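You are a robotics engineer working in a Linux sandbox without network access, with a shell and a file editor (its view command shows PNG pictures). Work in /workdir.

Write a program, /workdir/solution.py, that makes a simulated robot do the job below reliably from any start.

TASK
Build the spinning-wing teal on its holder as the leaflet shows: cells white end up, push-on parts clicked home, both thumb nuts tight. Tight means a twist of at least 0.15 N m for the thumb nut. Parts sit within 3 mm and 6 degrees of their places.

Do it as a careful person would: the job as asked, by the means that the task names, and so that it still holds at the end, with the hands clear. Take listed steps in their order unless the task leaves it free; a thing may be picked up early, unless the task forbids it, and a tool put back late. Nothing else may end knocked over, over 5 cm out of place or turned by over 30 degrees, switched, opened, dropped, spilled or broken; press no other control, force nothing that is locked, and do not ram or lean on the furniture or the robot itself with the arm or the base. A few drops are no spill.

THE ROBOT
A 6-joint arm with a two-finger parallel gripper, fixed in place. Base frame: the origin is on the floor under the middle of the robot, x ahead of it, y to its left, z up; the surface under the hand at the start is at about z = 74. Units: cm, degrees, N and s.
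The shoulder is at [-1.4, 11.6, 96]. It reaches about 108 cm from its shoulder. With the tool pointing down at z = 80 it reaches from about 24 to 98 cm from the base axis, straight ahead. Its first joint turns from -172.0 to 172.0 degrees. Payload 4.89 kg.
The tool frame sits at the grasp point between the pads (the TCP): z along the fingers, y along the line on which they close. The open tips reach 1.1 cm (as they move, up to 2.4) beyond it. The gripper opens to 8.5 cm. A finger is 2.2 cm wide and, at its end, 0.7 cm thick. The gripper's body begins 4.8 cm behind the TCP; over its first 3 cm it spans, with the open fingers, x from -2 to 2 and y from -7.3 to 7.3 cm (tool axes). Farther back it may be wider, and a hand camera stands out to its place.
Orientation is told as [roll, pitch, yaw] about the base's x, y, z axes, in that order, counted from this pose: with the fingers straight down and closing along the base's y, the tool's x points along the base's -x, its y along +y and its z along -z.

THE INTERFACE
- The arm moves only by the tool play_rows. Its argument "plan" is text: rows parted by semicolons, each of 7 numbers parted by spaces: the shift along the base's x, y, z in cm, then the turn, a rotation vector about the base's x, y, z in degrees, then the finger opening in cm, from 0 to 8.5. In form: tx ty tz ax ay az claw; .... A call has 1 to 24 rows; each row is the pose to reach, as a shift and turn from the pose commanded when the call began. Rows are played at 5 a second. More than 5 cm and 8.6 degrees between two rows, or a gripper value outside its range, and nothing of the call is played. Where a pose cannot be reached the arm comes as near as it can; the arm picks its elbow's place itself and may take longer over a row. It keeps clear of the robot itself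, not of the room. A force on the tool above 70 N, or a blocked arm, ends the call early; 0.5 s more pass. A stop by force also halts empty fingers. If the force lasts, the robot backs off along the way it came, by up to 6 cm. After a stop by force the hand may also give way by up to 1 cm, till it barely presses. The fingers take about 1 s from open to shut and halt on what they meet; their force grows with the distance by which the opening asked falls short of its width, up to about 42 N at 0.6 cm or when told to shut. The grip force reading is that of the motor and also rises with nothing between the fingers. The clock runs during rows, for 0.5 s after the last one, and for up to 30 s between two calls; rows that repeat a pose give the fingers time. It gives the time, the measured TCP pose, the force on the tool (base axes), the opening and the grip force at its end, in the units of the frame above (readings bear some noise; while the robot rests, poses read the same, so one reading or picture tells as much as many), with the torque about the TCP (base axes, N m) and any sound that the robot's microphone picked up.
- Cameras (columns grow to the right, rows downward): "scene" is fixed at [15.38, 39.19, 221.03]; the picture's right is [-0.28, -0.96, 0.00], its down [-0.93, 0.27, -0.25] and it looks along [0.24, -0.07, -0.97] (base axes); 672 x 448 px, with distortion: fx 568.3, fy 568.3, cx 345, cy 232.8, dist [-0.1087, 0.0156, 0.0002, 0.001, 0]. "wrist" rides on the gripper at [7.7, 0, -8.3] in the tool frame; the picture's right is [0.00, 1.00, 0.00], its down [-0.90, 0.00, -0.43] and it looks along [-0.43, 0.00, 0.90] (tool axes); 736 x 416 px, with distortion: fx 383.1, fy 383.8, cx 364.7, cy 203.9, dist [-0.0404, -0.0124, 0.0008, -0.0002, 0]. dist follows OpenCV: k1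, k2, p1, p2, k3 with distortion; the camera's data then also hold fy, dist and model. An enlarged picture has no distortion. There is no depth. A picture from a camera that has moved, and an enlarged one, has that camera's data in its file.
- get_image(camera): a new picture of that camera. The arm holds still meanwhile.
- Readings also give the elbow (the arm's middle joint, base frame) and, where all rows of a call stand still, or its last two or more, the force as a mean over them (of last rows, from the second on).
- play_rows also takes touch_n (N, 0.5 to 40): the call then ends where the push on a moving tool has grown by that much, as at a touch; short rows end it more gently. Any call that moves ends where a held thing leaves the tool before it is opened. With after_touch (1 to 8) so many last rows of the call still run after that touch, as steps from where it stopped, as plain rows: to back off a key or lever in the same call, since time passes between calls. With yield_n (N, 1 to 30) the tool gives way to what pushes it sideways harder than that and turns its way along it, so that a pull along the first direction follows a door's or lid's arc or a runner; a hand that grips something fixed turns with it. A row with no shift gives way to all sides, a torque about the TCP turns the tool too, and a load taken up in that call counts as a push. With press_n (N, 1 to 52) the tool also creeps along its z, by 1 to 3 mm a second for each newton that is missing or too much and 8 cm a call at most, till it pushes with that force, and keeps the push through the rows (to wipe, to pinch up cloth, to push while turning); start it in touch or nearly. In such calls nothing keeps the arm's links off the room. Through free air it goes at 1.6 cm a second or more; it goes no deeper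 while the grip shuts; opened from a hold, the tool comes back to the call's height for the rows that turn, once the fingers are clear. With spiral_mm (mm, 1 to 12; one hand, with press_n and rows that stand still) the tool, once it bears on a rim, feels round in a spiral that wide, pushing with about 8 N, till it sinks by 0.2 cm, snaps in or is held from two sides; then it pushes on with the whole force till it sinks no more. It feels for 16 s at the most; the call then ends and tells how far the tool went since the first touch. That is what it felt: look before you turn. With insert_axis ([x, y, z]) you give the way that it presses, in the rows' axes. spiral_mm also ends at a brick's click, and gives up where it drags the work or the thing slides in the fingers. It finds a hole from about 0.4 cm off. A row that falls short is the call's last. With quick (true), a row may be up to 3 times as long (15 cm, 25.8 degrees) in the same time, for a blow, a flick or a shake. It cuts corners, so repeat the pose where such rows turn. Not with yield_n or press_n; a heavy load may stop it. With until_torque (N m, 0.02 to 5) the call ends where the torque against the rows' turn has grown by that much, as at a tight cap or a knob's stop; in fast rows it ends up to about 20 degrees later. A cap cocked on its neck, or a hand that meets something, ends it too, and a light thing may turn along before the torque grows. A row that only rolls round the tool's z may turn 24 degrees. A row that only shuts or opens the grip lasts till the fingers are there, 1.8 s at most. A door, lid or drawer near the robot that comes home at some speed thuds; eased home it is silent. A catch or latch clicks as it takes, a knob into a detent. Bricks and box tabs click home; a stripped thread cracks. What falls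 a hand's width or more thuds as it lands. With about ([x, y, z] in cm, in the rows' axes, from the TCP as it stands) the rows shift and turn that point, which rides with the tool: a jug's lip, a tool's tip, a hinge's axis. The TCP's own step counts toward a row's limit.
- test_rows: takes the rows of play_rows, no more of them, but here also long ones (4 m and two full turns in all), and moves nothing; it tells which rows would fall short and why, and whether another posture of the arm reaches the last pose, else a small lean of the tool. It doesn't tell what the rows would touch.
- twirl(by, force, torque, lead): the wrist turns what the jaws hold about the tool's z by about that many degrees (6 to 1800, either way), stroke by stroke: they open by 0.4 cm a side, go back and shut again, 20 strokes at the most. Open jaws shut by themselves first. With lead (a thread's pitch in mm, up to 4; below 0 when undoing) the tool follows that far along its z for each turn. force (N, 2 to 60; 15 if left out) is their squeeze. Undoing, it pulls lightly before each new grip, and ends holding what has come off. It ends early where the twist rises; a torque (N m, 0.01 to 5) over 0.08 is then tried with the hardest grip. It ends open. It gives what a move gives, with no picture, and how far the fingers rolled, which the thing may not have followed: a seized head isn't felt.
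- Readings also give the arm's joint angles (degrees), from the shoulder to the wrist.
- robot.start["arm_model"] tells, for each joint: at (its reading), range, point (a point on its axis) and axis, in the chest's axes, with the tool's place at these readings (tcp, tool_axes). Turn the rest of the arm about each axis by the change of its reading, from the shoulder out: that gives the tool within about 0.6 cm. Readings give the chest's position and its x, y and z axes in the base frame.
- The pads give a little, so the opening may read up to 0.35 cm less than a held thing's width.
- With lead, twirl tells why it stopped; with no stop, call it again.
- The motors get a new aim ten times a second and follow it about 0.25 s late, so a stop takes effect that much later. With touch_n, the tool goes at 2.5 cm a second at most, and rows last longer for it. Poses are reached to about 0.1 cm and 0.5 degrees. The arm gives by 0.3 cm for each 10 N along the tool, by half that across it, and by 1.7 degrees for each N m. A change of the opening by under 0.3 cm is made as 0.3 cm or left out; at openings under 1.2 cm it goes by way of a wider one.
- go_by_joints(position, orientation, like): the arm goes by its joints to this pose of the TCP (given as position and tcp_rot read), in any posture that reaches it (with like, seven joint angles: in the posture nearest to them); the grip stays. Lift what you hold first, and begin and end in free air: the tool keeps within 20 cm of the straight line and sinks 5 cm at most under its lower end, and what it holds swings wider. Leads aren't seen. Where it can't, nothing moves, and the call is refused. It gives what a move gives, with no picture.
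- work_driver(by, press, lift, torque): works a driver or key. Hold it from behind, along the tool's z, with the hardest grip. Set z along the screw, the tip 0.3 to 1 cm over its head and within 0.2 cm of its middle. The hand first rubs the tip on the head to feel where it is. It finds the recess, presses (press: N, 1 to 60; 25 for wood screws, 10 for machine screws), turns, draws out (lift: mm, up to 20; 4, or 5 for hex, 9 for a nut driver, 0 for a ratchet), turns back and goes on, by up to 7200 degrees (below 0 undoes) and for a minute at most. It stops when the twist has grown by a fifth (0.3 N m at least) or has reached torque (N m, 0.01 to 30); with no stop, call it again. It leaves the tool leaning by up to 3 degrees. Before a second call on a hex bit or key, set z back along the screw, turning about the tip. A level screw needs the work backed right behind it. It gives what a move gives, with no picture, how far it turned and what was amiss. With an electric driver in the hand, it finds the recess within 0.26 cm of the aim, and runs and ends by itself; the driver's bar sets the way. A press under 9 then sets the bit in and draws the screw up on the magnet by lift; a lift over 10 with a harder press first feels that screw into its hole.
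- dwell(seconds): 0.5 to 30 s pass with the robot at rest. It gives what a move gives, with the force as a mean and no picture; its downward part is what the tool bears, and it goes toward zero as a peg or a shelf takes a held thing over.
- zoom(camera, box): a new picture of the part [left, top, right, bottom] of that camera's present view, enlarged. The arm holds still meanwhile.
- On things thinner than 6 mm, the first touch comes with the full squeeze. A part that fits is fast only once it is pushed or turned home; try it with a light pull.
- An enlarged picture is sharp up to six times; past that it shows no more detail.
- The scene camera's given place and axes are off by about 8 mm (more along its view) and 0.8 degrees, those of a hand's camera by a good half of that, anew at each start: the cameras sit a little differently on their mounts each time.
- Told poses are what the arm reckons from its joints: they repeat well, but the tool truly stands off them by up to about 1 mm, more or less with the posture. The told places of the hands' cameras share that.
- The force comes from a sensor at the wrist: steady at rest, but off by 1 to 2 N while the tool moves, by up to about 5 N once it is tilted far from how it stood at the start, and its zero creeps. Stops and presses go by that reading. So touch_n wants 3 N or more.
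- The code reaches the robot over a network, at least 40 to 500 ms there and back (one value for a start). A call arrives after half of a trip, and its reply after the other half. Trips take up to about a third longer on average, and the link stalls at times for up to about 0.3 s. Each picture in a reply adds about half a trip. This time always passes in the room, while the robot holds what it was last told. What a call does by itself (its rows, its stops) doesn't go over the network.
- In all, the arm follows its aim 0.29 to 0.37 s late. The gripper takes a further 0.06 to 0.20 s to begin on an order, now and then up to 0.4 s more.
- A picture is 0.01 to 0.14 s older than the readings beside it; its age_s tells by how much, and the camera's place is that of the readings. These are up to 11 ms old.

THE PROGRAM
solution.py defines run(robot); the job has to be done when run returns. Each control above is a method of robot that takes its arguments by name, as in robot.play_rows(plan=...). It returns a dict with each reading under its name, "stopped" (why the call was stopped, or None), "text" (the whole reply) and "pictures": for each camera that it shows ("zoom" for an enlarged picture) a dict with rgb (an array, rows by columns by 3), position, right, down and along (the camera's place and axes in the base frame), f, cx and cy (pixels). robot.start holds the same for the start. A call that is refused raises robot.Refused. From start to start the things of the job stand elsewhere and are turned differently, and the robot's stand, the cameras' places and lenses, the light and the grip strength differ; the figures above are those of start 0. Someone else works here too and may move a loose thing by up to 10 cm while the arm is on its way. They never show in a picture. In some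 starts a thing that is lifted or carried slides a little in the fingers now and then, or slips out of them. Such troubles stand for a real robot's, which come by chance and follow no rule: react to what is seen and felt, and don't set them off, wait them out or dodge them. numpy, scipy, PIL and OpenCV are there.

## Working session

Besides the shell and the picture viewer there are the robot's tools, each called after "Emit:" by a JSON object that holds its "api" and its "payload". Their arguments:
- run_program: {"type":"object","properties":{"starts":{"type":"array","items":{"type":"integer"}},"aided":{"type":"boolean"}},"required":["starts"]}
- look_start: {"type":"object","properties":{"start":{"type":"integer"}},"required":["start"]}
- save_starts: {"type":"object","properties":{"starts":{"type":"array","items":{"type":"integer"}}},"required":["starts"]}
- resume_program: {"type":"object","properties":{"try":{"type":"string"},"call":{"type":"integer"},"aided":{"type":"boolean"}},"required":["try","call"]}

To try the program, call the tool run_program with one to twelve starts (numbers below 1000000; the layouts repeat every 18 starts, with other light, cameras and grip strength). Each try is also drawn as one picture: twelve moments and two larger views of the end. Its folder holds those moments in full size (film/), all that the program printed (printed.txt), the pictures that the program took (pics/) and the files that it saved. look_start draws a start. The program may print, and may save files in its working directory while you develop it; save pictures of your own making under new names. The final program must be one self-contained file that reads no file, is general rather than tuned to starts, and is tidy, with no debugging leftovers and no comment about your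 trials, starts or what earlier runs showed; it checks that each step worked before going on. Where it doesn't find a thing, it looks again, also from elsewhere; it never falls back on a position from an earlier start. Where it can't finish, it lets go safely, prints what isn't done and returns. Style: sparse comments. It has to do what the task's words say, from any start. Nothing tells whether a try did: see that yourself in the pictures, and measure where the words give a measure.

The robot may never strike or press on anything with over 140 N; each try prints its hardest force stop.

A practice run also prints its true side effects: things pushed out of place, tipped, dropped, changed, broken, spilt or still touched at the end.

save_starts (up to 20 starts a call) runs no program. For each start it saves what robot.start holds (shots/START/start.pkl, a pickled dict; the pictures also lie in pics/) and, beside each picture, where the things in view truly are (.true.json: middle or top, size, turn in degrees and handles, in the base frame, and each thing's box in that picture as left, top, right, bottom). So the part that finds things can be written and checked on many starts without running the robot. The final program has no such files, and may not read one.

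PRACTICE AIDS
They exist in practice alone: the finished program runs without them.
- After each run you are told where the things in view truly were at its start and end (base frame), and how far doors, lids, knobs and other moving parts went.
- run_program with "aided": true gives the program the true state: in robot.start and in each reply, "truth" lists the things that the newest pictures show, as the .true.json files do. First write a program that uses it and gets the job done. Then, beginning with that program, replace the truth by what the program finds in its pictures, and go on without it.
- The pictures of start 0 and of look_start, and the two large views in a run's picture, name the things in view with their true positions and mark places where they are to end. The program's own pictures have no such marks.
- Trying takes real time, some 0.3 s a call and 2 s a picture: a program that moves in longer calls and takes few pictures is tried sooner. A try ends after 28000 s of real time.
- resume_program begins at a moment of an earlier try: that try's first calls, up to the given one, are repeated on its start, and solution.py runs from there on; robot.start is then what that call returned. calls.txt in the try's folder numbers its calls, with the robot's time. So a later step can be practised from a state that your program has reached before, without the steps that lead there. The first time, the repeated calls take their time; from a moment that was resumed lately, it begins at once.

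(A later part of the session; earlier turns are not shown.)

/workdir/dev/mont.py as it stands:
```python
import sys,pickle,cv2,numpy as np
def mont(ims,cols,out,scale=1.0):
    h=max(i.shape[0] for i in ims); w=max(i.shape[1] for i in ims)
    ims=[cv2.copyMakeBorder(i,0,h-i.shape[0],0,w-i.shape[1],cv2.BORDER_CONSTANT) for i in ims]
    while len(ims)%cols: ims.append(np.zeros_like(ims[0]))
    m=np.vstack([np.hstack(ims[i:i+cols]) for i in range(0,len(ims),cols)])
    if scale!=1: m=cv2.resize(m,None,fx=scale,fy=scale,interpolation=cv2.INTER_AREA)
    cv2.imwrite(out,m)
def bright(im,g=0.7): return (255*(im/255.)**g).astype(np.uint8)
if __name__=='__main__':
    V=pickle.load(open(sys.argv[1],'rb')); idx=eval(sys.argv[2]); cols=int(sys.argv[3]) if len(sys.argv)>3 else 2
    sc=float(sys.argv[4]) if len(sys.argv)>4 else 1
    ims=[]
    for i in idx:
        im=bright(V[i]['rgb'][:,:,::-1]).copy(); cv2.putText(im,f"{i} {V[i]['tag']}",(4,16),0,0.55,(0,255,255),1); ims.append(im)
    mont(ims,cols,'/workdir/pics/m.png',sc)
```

Emit:
{"api": "run_program", "payload": {"starts": [0]}}

```text
start 0: the program ran to its end; ended at 173 s after 116 calls; force stops 0; side effects: none; picture: runs/005_start0/film.png
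truly, at the start (base frame, cm): battery cell middle [47.8, 23.0, 75.6], turned -154.0 degrees; battery cell middle [43.1, 47.4, 75.6], turned -53.0 degrees; teal tail middle [74.8, 35.1, 74.4], turned -8.0 degrees; back shell middle [73.6, 50.7, 77.2], turned 172.0 degrees; belly shell middle [55.8, 34.7, 78.5], turned -178.0 degrees; wing motor middle [74.5, 23.7, 76.2], turned -14.0 degrees; battery bridge middle [71.2, 62.7, 74.5], turned -67.0 degrees; remote receiver middle [69.7, 2.3, 74.6], turned -139.0 degrees; thumb nut middle [47.7, 58.5, 74.7], turned 144.0 degrees; thumb nut middle [44.7, 64.1, 74.7], turned -7.0 degrees; teal head middle [56.7, 4.8, 75.7], turned 74.0 degrees; decoy wing middle [49.3, -14.0, 76.0], turned 0.0 degrees; decoy wing middle [60.3, -14.0, 76.0], turned 0.0 degrees
truly, at the end (base frame, cm): battery cell middle [47.8, 23.0, 75.6], turned -154.0 degrees; battery cell middle [43.1, 47.4, 75.6], turned -53.0 degrees; teal tail middle [74.8, 35.1, 74.4], turned -8.0 degrees; back shell middle [73.6, 50.7, 77.2], turned 172.0 degrees; belly shell middle [55.8, 34.7, 78.5], turned -178.0 degrees; wing motor middle [74.5, 23.7, 76.2], turned -14.0 degrees; battery bridge middle [71.2, 62.7, 74.5], turned -67.0 degrees; remote receiver middle [69.7, 2.3, 74.6], turned -139.0 degrees; thumb nut middle [47.7, 58.5, 74.7], turned 144.0 degrees; thumb nut middle [44.7, 64.1, 74.7], turned -7.0 degrees; teal head middle [56.7, 4.8, 75.7], turned 74.0 degrees; decoy wing middle [49.3, -14.0, 76.0], turned 0.0 degrees; decoy wing middle [60.3, -14.0, 76.0], turned 0.0 degrees
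```

```bash
cd /workdir; python3 -c "
import pickle
V=pickle.load(open('runs/005_start0/views.pkl','rb'))
print([(i,v['tag']) for i,v in enumerate(V)])"; python3 dev/mont.py runs/005_start0/views.pkl "[0,5,8,10,6,7]"
```

```text
[(0, 'belly_90_0'), (1, 'belly_90_0'), (2, 'belly_90_0'), (3, 'belly_90_0'), (4, 'belly_90_25.5'), (5, 'belly_90_50'), (6, 'belly_90_50'), (7, 'belly_90_50'), (8, 'belly_0_40'), (9, 'belly_-90_25.5'), (10, 'belly_-90_50'), (11, 'belly_-90_50'), (12, 'belly_-90_50'), (13, 'belly_-150_40'), (14, 'back_-90_55'), (15, 'back_-90_55'), (16, 'back_-90_55'), (17, 'back_-90_25.5'), (18, 'back_0_45'), (19, 'back_90_0'), (20, 'back_90_0'), (21, 'back_90_0'), (22, 'back_90_55'), (23, 'back_90_55'), (24, 'back_90_55'), (25, 'bridge_23_0'), (26, 'bridge_23_55'), (27, 'bridge_-67_55'), (28, 'bridge_-130_45'), (29, 'nut_-90_0'), (30, 'nut_-90_60'), (31, 'nut_0_45'), (32, 'cell_0_0'), (33, 'cell_0_60'), (34, 'tail_82_0'), (35, 'tail_82_50'), (36, 'tail_-98_50'), (37, 'tail_0_30'), (38, 'motor_-14_0'), (39, 'motor_-14_55'), (40, 'motor_76_55'), (41, 'motor_-104_45'), (42, 'motor_40_40'), (43, 'recv_40_0'), (44, 'recv_40_55'), (45, 'recv_-50_55'), (46, 'head_0_0'), (47, 'head_-16_60'), (48, 'head_0_75'), (49, 'head_74_55'), (50, 'head_-106_55'), (51, 'head_150_55'), (52, 'wing_0_0'), (53, 'wing_0_50'), (54, 'wing_0_0'), (55, 'wing_0_60'), (56, 'hub_0_0'), (57, 'hub_0_65'), (58, 'hub_-90_60')]
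```

View /workdir/pics/m.png

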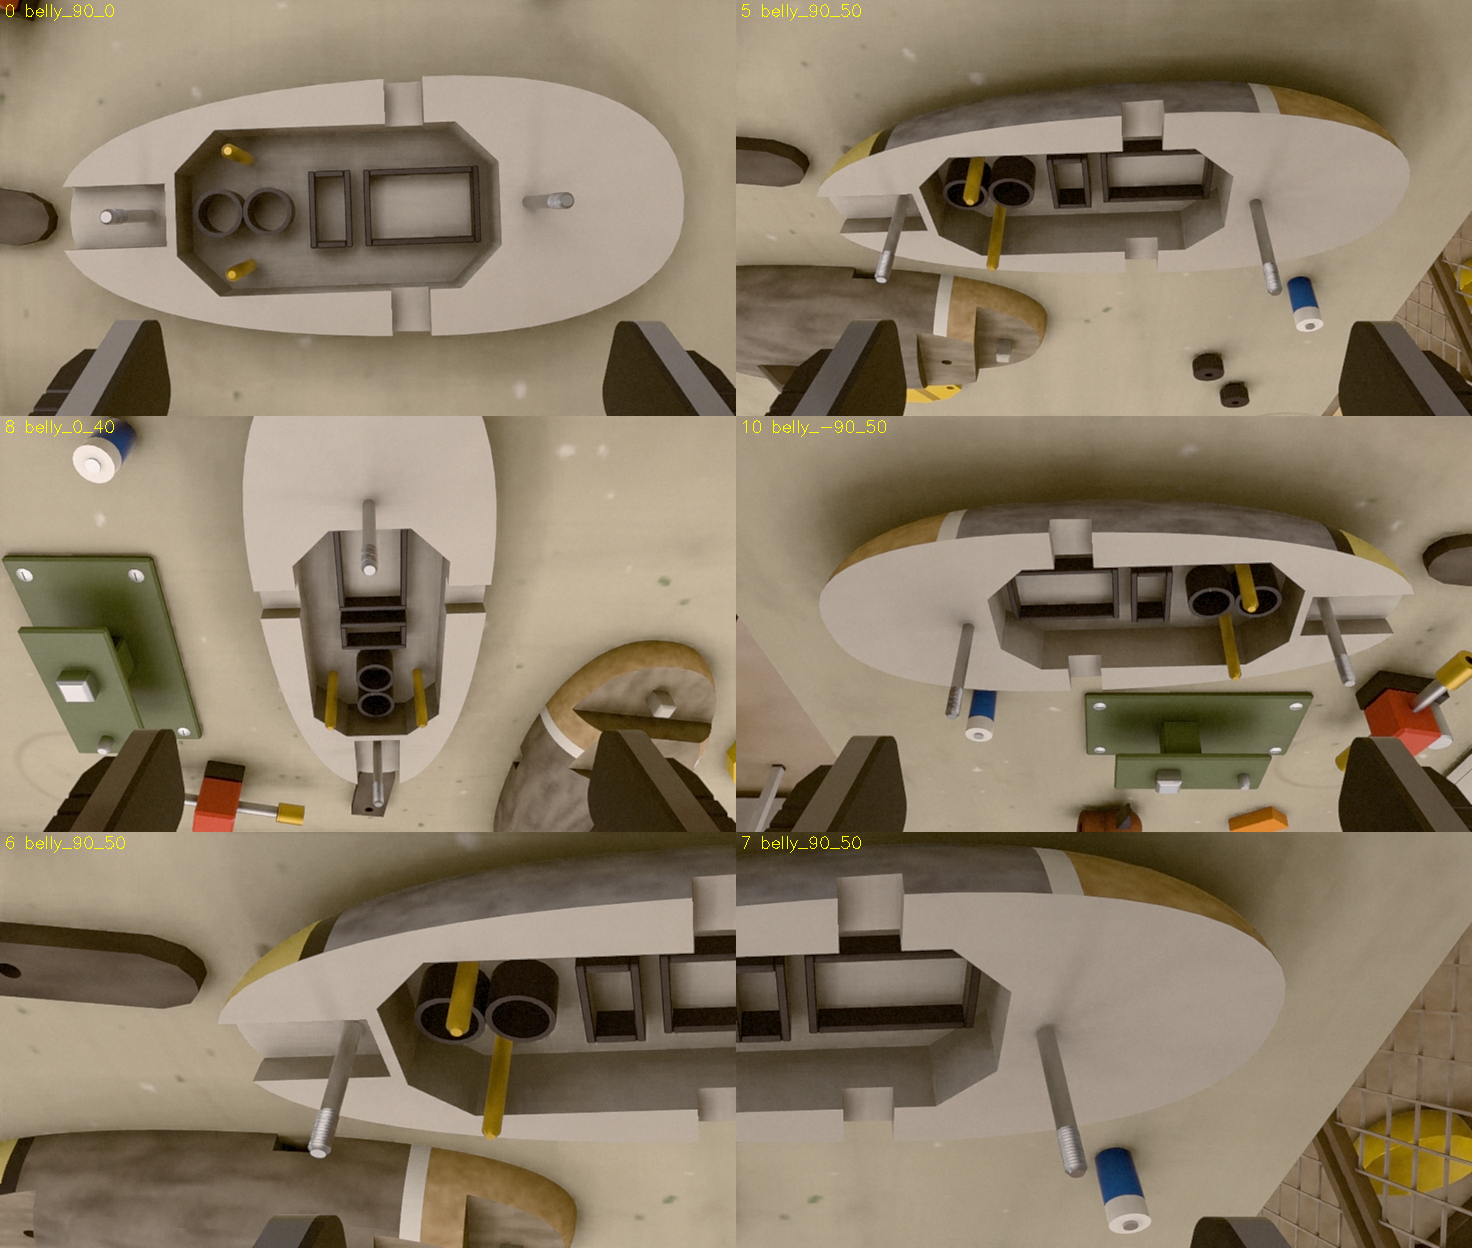

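```bash
cd /workdir; python3 dev/mont.py runs/005_start0/views.pkl "[14,19,18,22,25,26,30,33]"; cp pics/m.png pics/m1.png;  python3 dev/mont.py runs/005_start0/views.pkl "[34,35,38,39,40,42,43,44]"; cp pics/m.png pics/m2.png; python3 dev/mont.py runs/005_start0/views.pkl "[46,47,49,51,54,55,56,57]"
```

```text
(no output)
```

View /workdir/pics/m1.png

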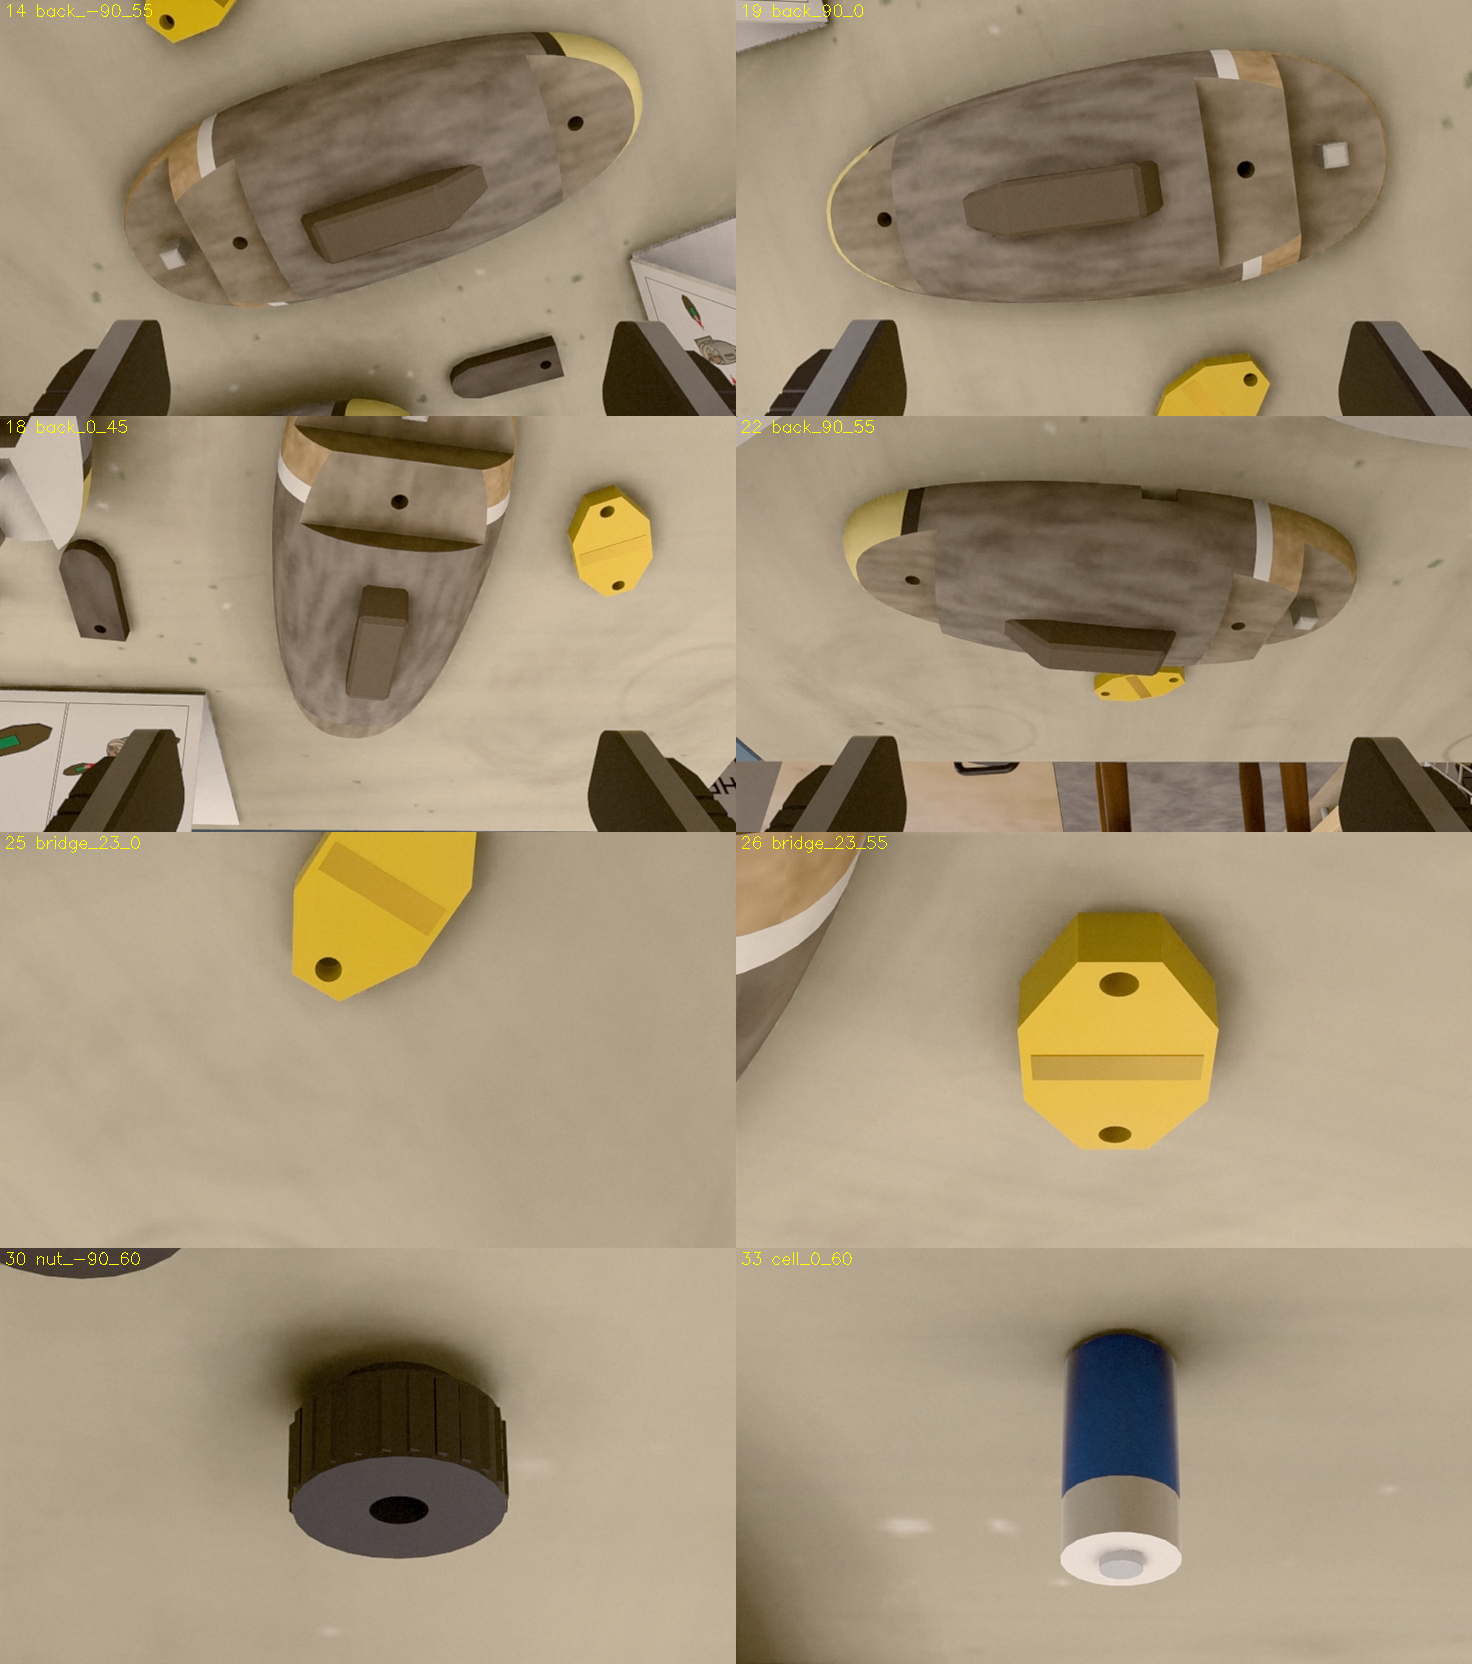

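View /workdir/pics/m2.png

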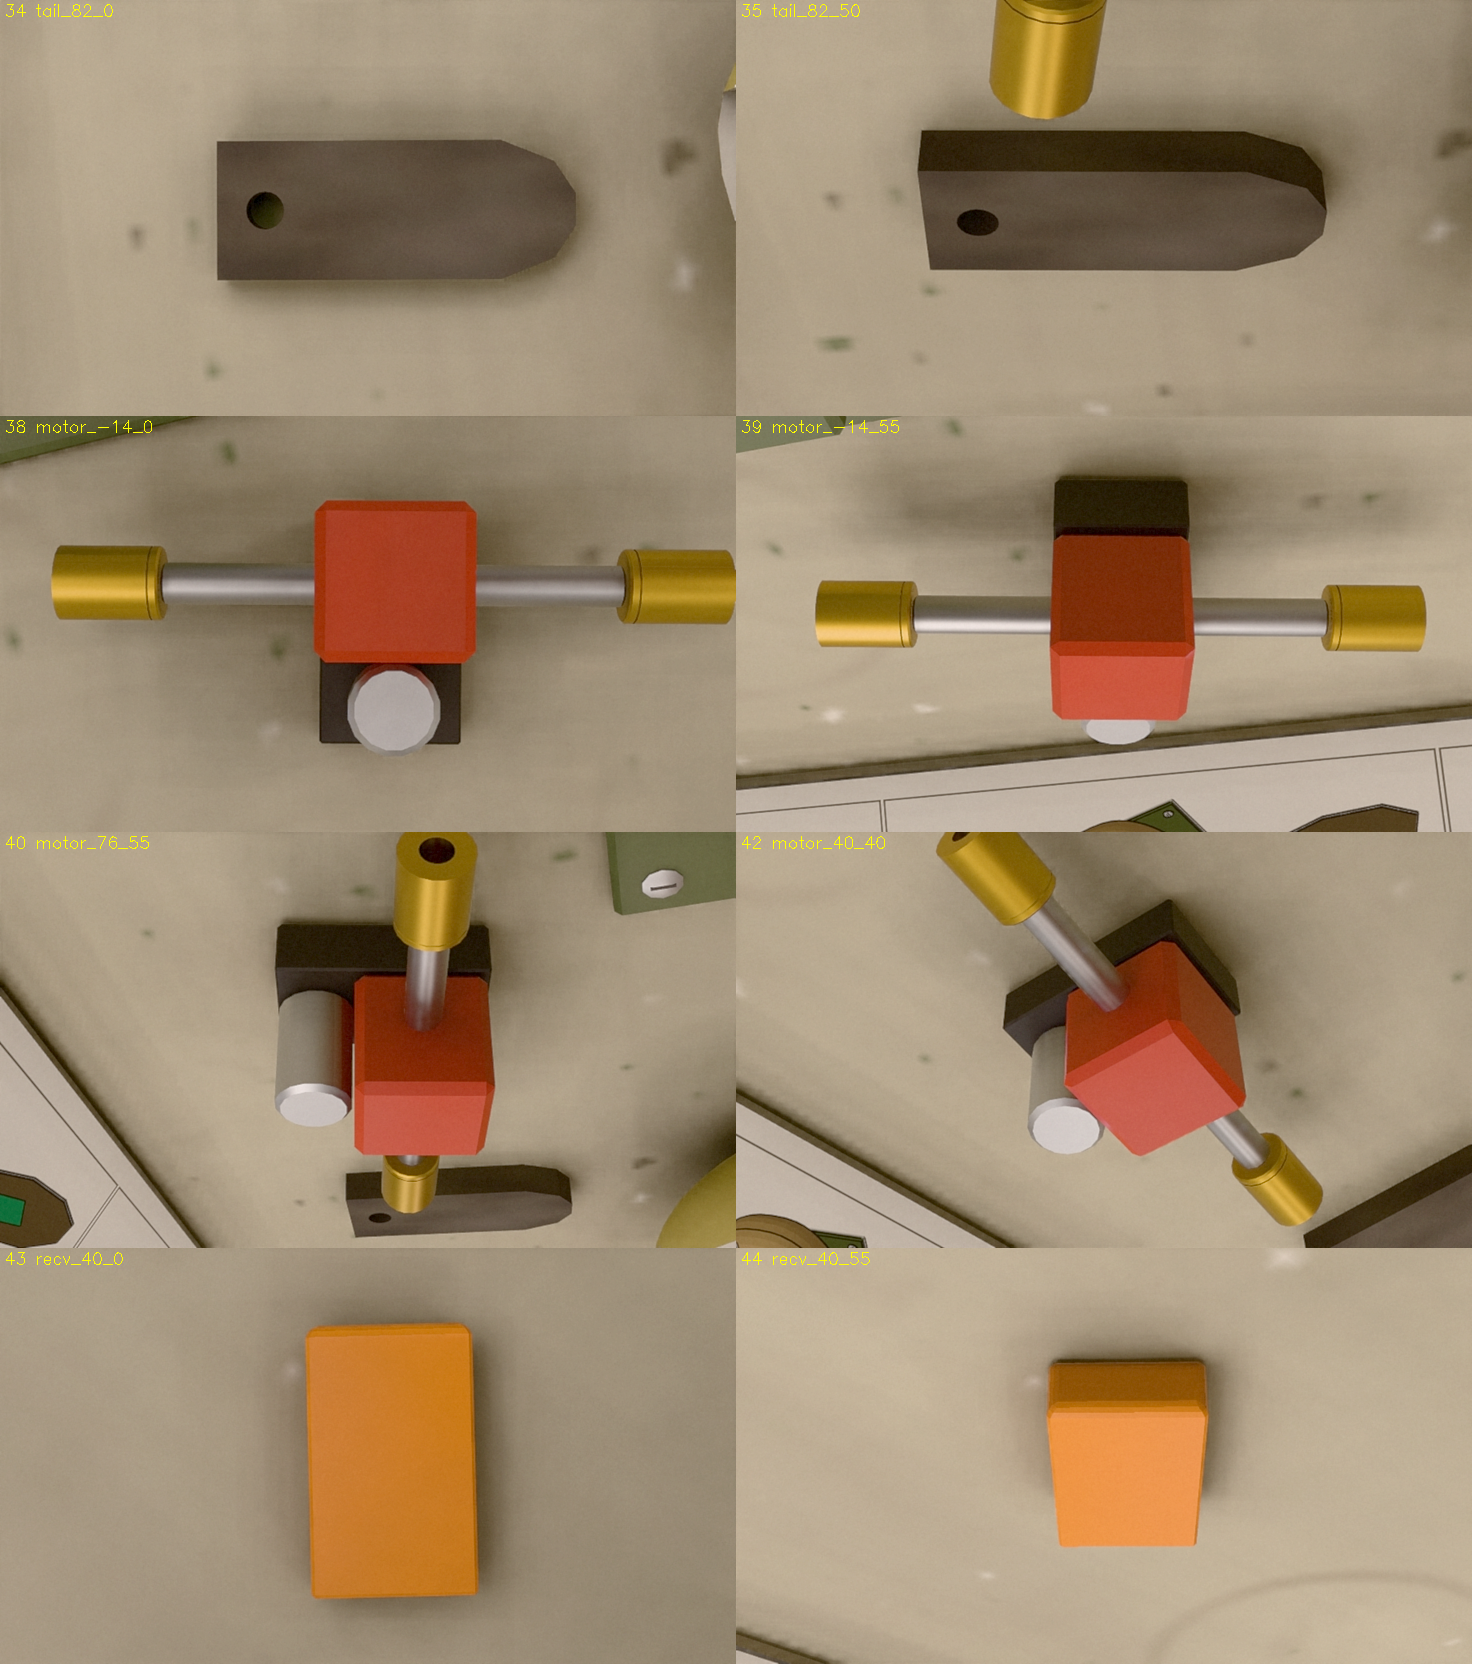

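View /workdir/pics/m.png

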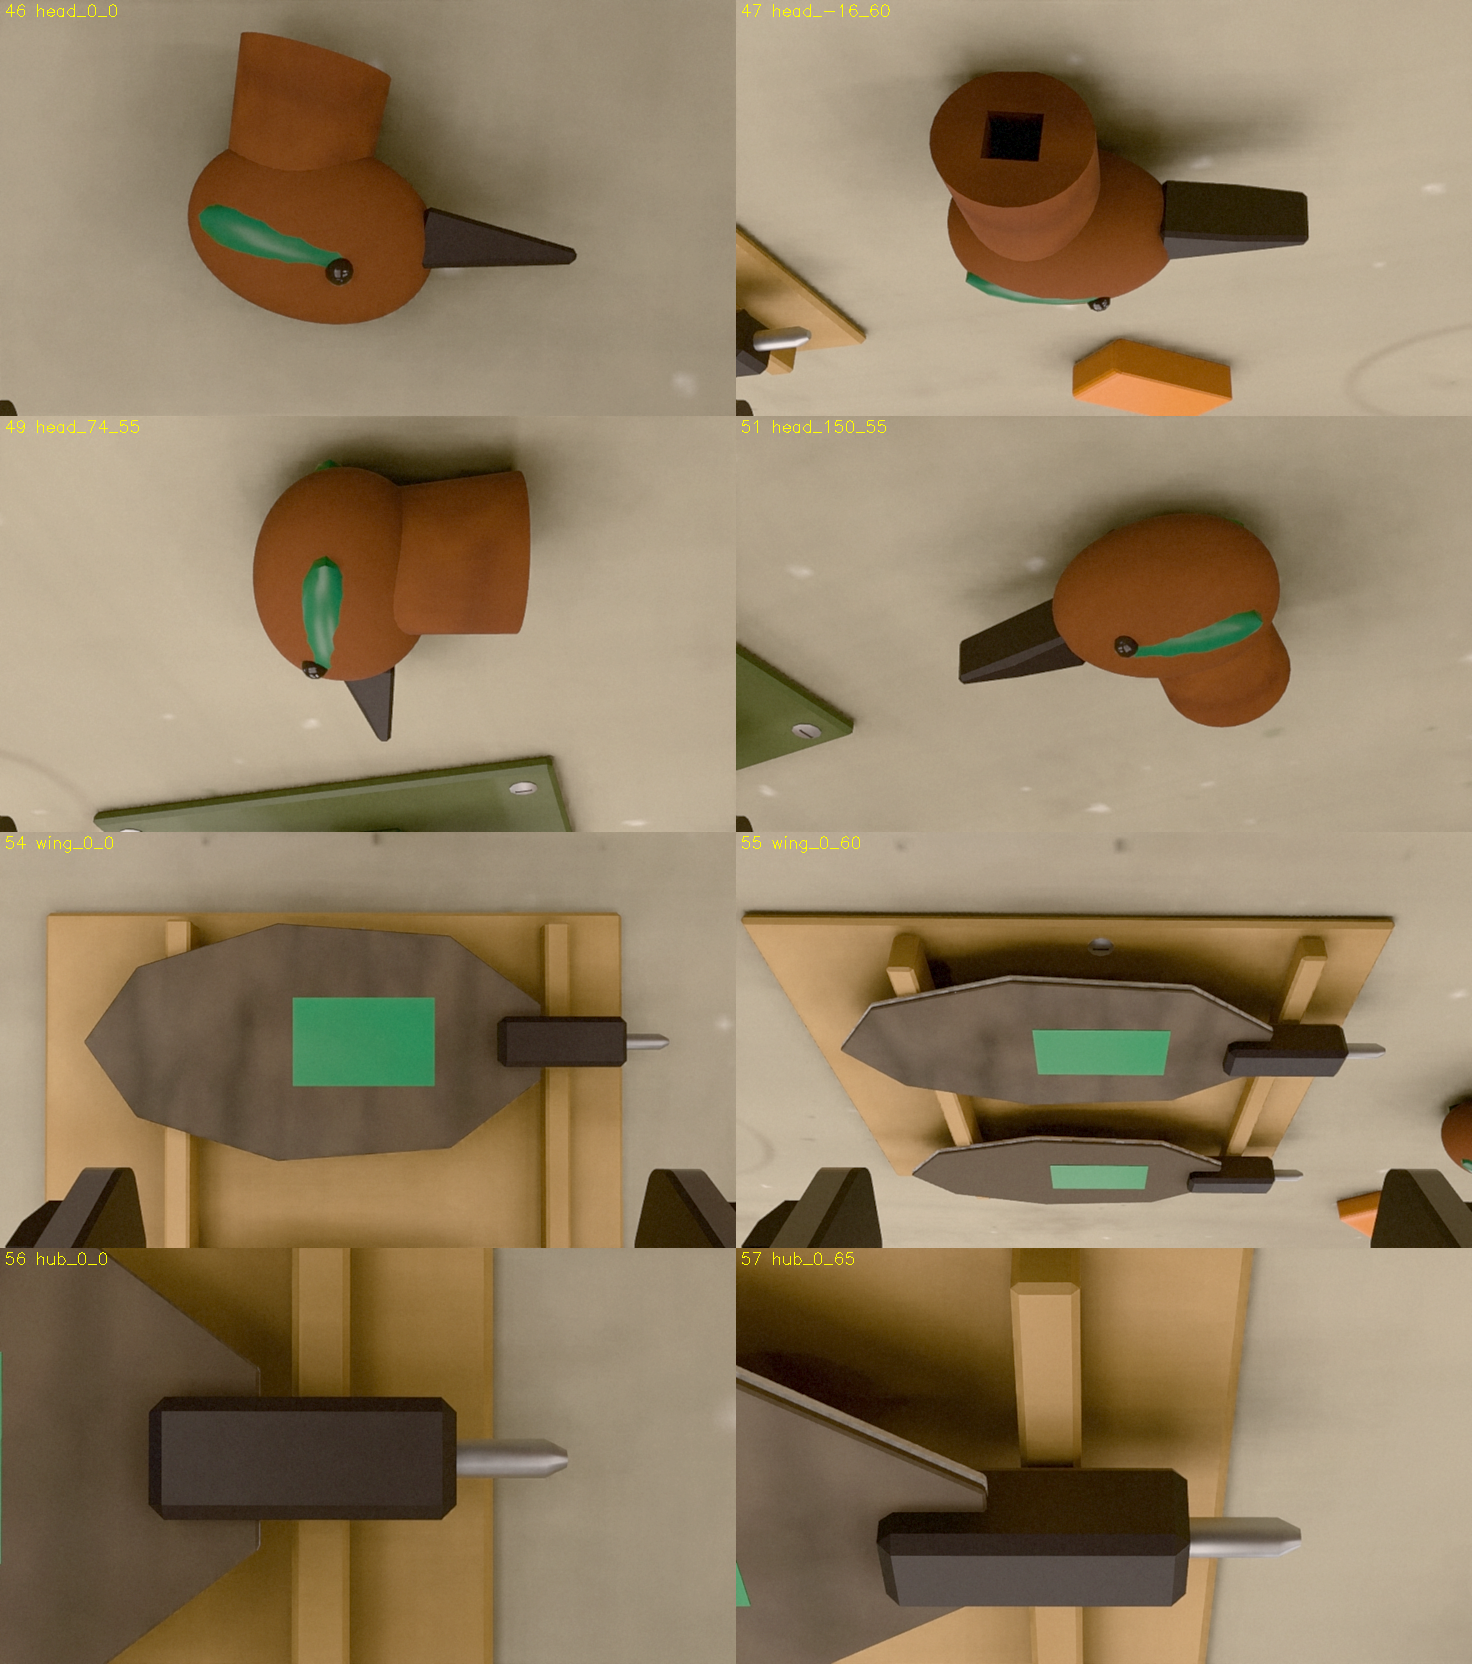

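```bash
cd /workdir
cat > dev/ba.py <<'EOF'
import pickle,numpy as np,cv2
from scipy.optimize import least_squares
from scipy.spatial.transform import Rotation as Rot
V=pickle.load(open('/workdir/runs/004_start0/views.pkl','rb'))
def Rc(v): return np.array([v['right'],v['down'],v['along']]).T
for a,b in zip(V[::2],V[1::2]):
    print(a['tag'],np.round(b['position']-a['position'],2),np.round(Rot.from_matrix(Rc(a).T@Rc(b)).as_rotvec(degrees=True),3),'mount',np.round(a['R'].T@(b['position']-a['tcp']),2),np.round(Rot.from_matrix(a['R'].T@Rc(b)).as_euler('zyx',degrees=True),2),b['f'],b['cx'],b['cy'])
def blobs(v):
    im=v['rgb'].astype(float); g=im[...,2]
    m=(g>im[...,1]*0.85)&(g>70)
    m=cv2.morphologyEx(m.astype(np.uint8),cv2.MORPH_CLOSE,np.ones((5,5)))
    n,l,s,c=cv2.connectedComponentsWithStats(m)
    return c[1:],s[1:,4]
def ray(v,uv): return Rc(v)@np.array([(uv[0]-v['cx'])/v['f'],(uv[1]-v['cy'])/v['f'],1])
v=V[1]
for uv in [(302,95),(430,95),(300,372),(428,373),(283,76),(449,77),(281,390),(448,392)]:
    r=ray(v,uv); print(v['position']+r*(74.5-v['position'][2])/r[2])
def tri(obs):
    A=np.zeros((3,3));b=np.zeros(3)
    for i,uv in obs:
        r=ray(V[i],uv); r/=np.linalg.norm(r); P=np.eye(3)-np.outer(r,r); A+=P; b+=P@V[i]['position']
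    return np.linalg.solve(A,b)
print(tri([(1,(365,188)),(3,(362,212)),(5,(356,236)),(15,(389,229)),(17,(364,231))]))
print(tri([(1,(365,315)),(3,(362,319)),(5,(477,255)),(15,(268,246)),(17,(363,304))]))
print(tri([(1,(314,106)),(3,(306,124)),(5,(281,165)),(15,(470,167)),(17,(305,147))]))
print(tri([(1,(416,346)),(5,(492,291)),(15,(250,265)),(17,(410,307))]))
print(tri([(1,(302,95)),(3,(291,75)),(5,(254,233)),(15,(486,91)),(17,(287,71))]))
EOF
python3 dev/ba.py
```

```text
holder_0_0 [-0.01  0.01  0.  ] [-0.026 -0.011 -0.006] mount [ 7.68  0.1  -8.36] [ 9.001e+01 -2.563e+01  2.000e-02] 558.5 363.3 202.9
holder_0_25.5 [0.01 0.   0.  ] [ 0.026 -0.005 -0.001] mount [ 7.58  0.11 -8.36] [ 9.007e+01 -2.550e+01  8.000e-02] 558.5 363.3 202.9
holder_-80_25.5 [-0.01  0.    0.  ] [-0.001  0.022 -0.017] mount [ 7.78  0.09 -8.35] [ 9.001e+01 -2.555e+01 -3.000e-02] 558.5 363.3 202.9
holder_-140_25.5 [0.   0.   0.01] [ 0.003  0.018 -0.018] mount [ 7.81 -0.04 -8.35] [ 89.99 -25.42  -0.09] 608.3 362.9 201.5
holder_-70_0 [0. 0. 0.] [-0.012  0.001  0.013] mount [ 7.76  0.14 -8.3 ] [ 9.009e+01 -2.551e+01  3.000e-02] 558.5 363.3 202.9
holder_70_25.5 [0. 0. 0.] [0.003 0.001 0.02 ] mount [ 7.57 -0.04 -8.34] [ 9.007e+01 -2.547e+01  5.000e-02] 558.5 363.3 202.9
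holder_150_25.5 [ 0.   -0.01  0.  ] [-0.003 -0.007  0.017] mount [ 7.71 -0.12 -8.3 ] [ 9.004e+01 -2.547e+01  6.000e-02] 608.3 362.9 201.5
holder_80_45 [0.   0.01 0.  ] [ 0.014  0.014 -0.023] mount [ 7.57 -0.12 -8.29] [ 8.993e+01 -2.547e+01  3.000e-02] 705.8 362.4 201.4
holder_0_45 [0. 0. 0.] [-0.     0.014 -0.007] mount [ 7.6   0.11 -8.26] [ 9.001e+01 -2.554e+01 -2.000e-02] 705.8 362.4 201.4
holder_0_25.5 [0.01 0.   0.  ] [ 0.008  0.    -0.   ] mount [ 7.61  0.13 -8.34] [ 9.008e+01 -2.553e+01  6.000e-02] 947.4 360.8 199.1
[55.55404949 16.57944868 74.5       ]
[55.53853085 22.66150038 74.5       ]
[68.73081787 16.52296679 74.5       ]
[68.75259647 22.61224127 74.5       ]
[54.65355808 15.673253   74.5       ]
[54.68180936 23.56046895 74.5       ]
[69.59202939 15.62075086 74.5       ]
[69.65265949 23.56601244 74.5       ]
[59.97304139 19.47201798 79.19603622]
[64.91886306 19.49579576 79.27907181]
[56.69633958 18.13274926 76.96937733]
[65.42829799 20.47483036 80.15971248]
[55.48156726 16.45091481 74.88420922]
```

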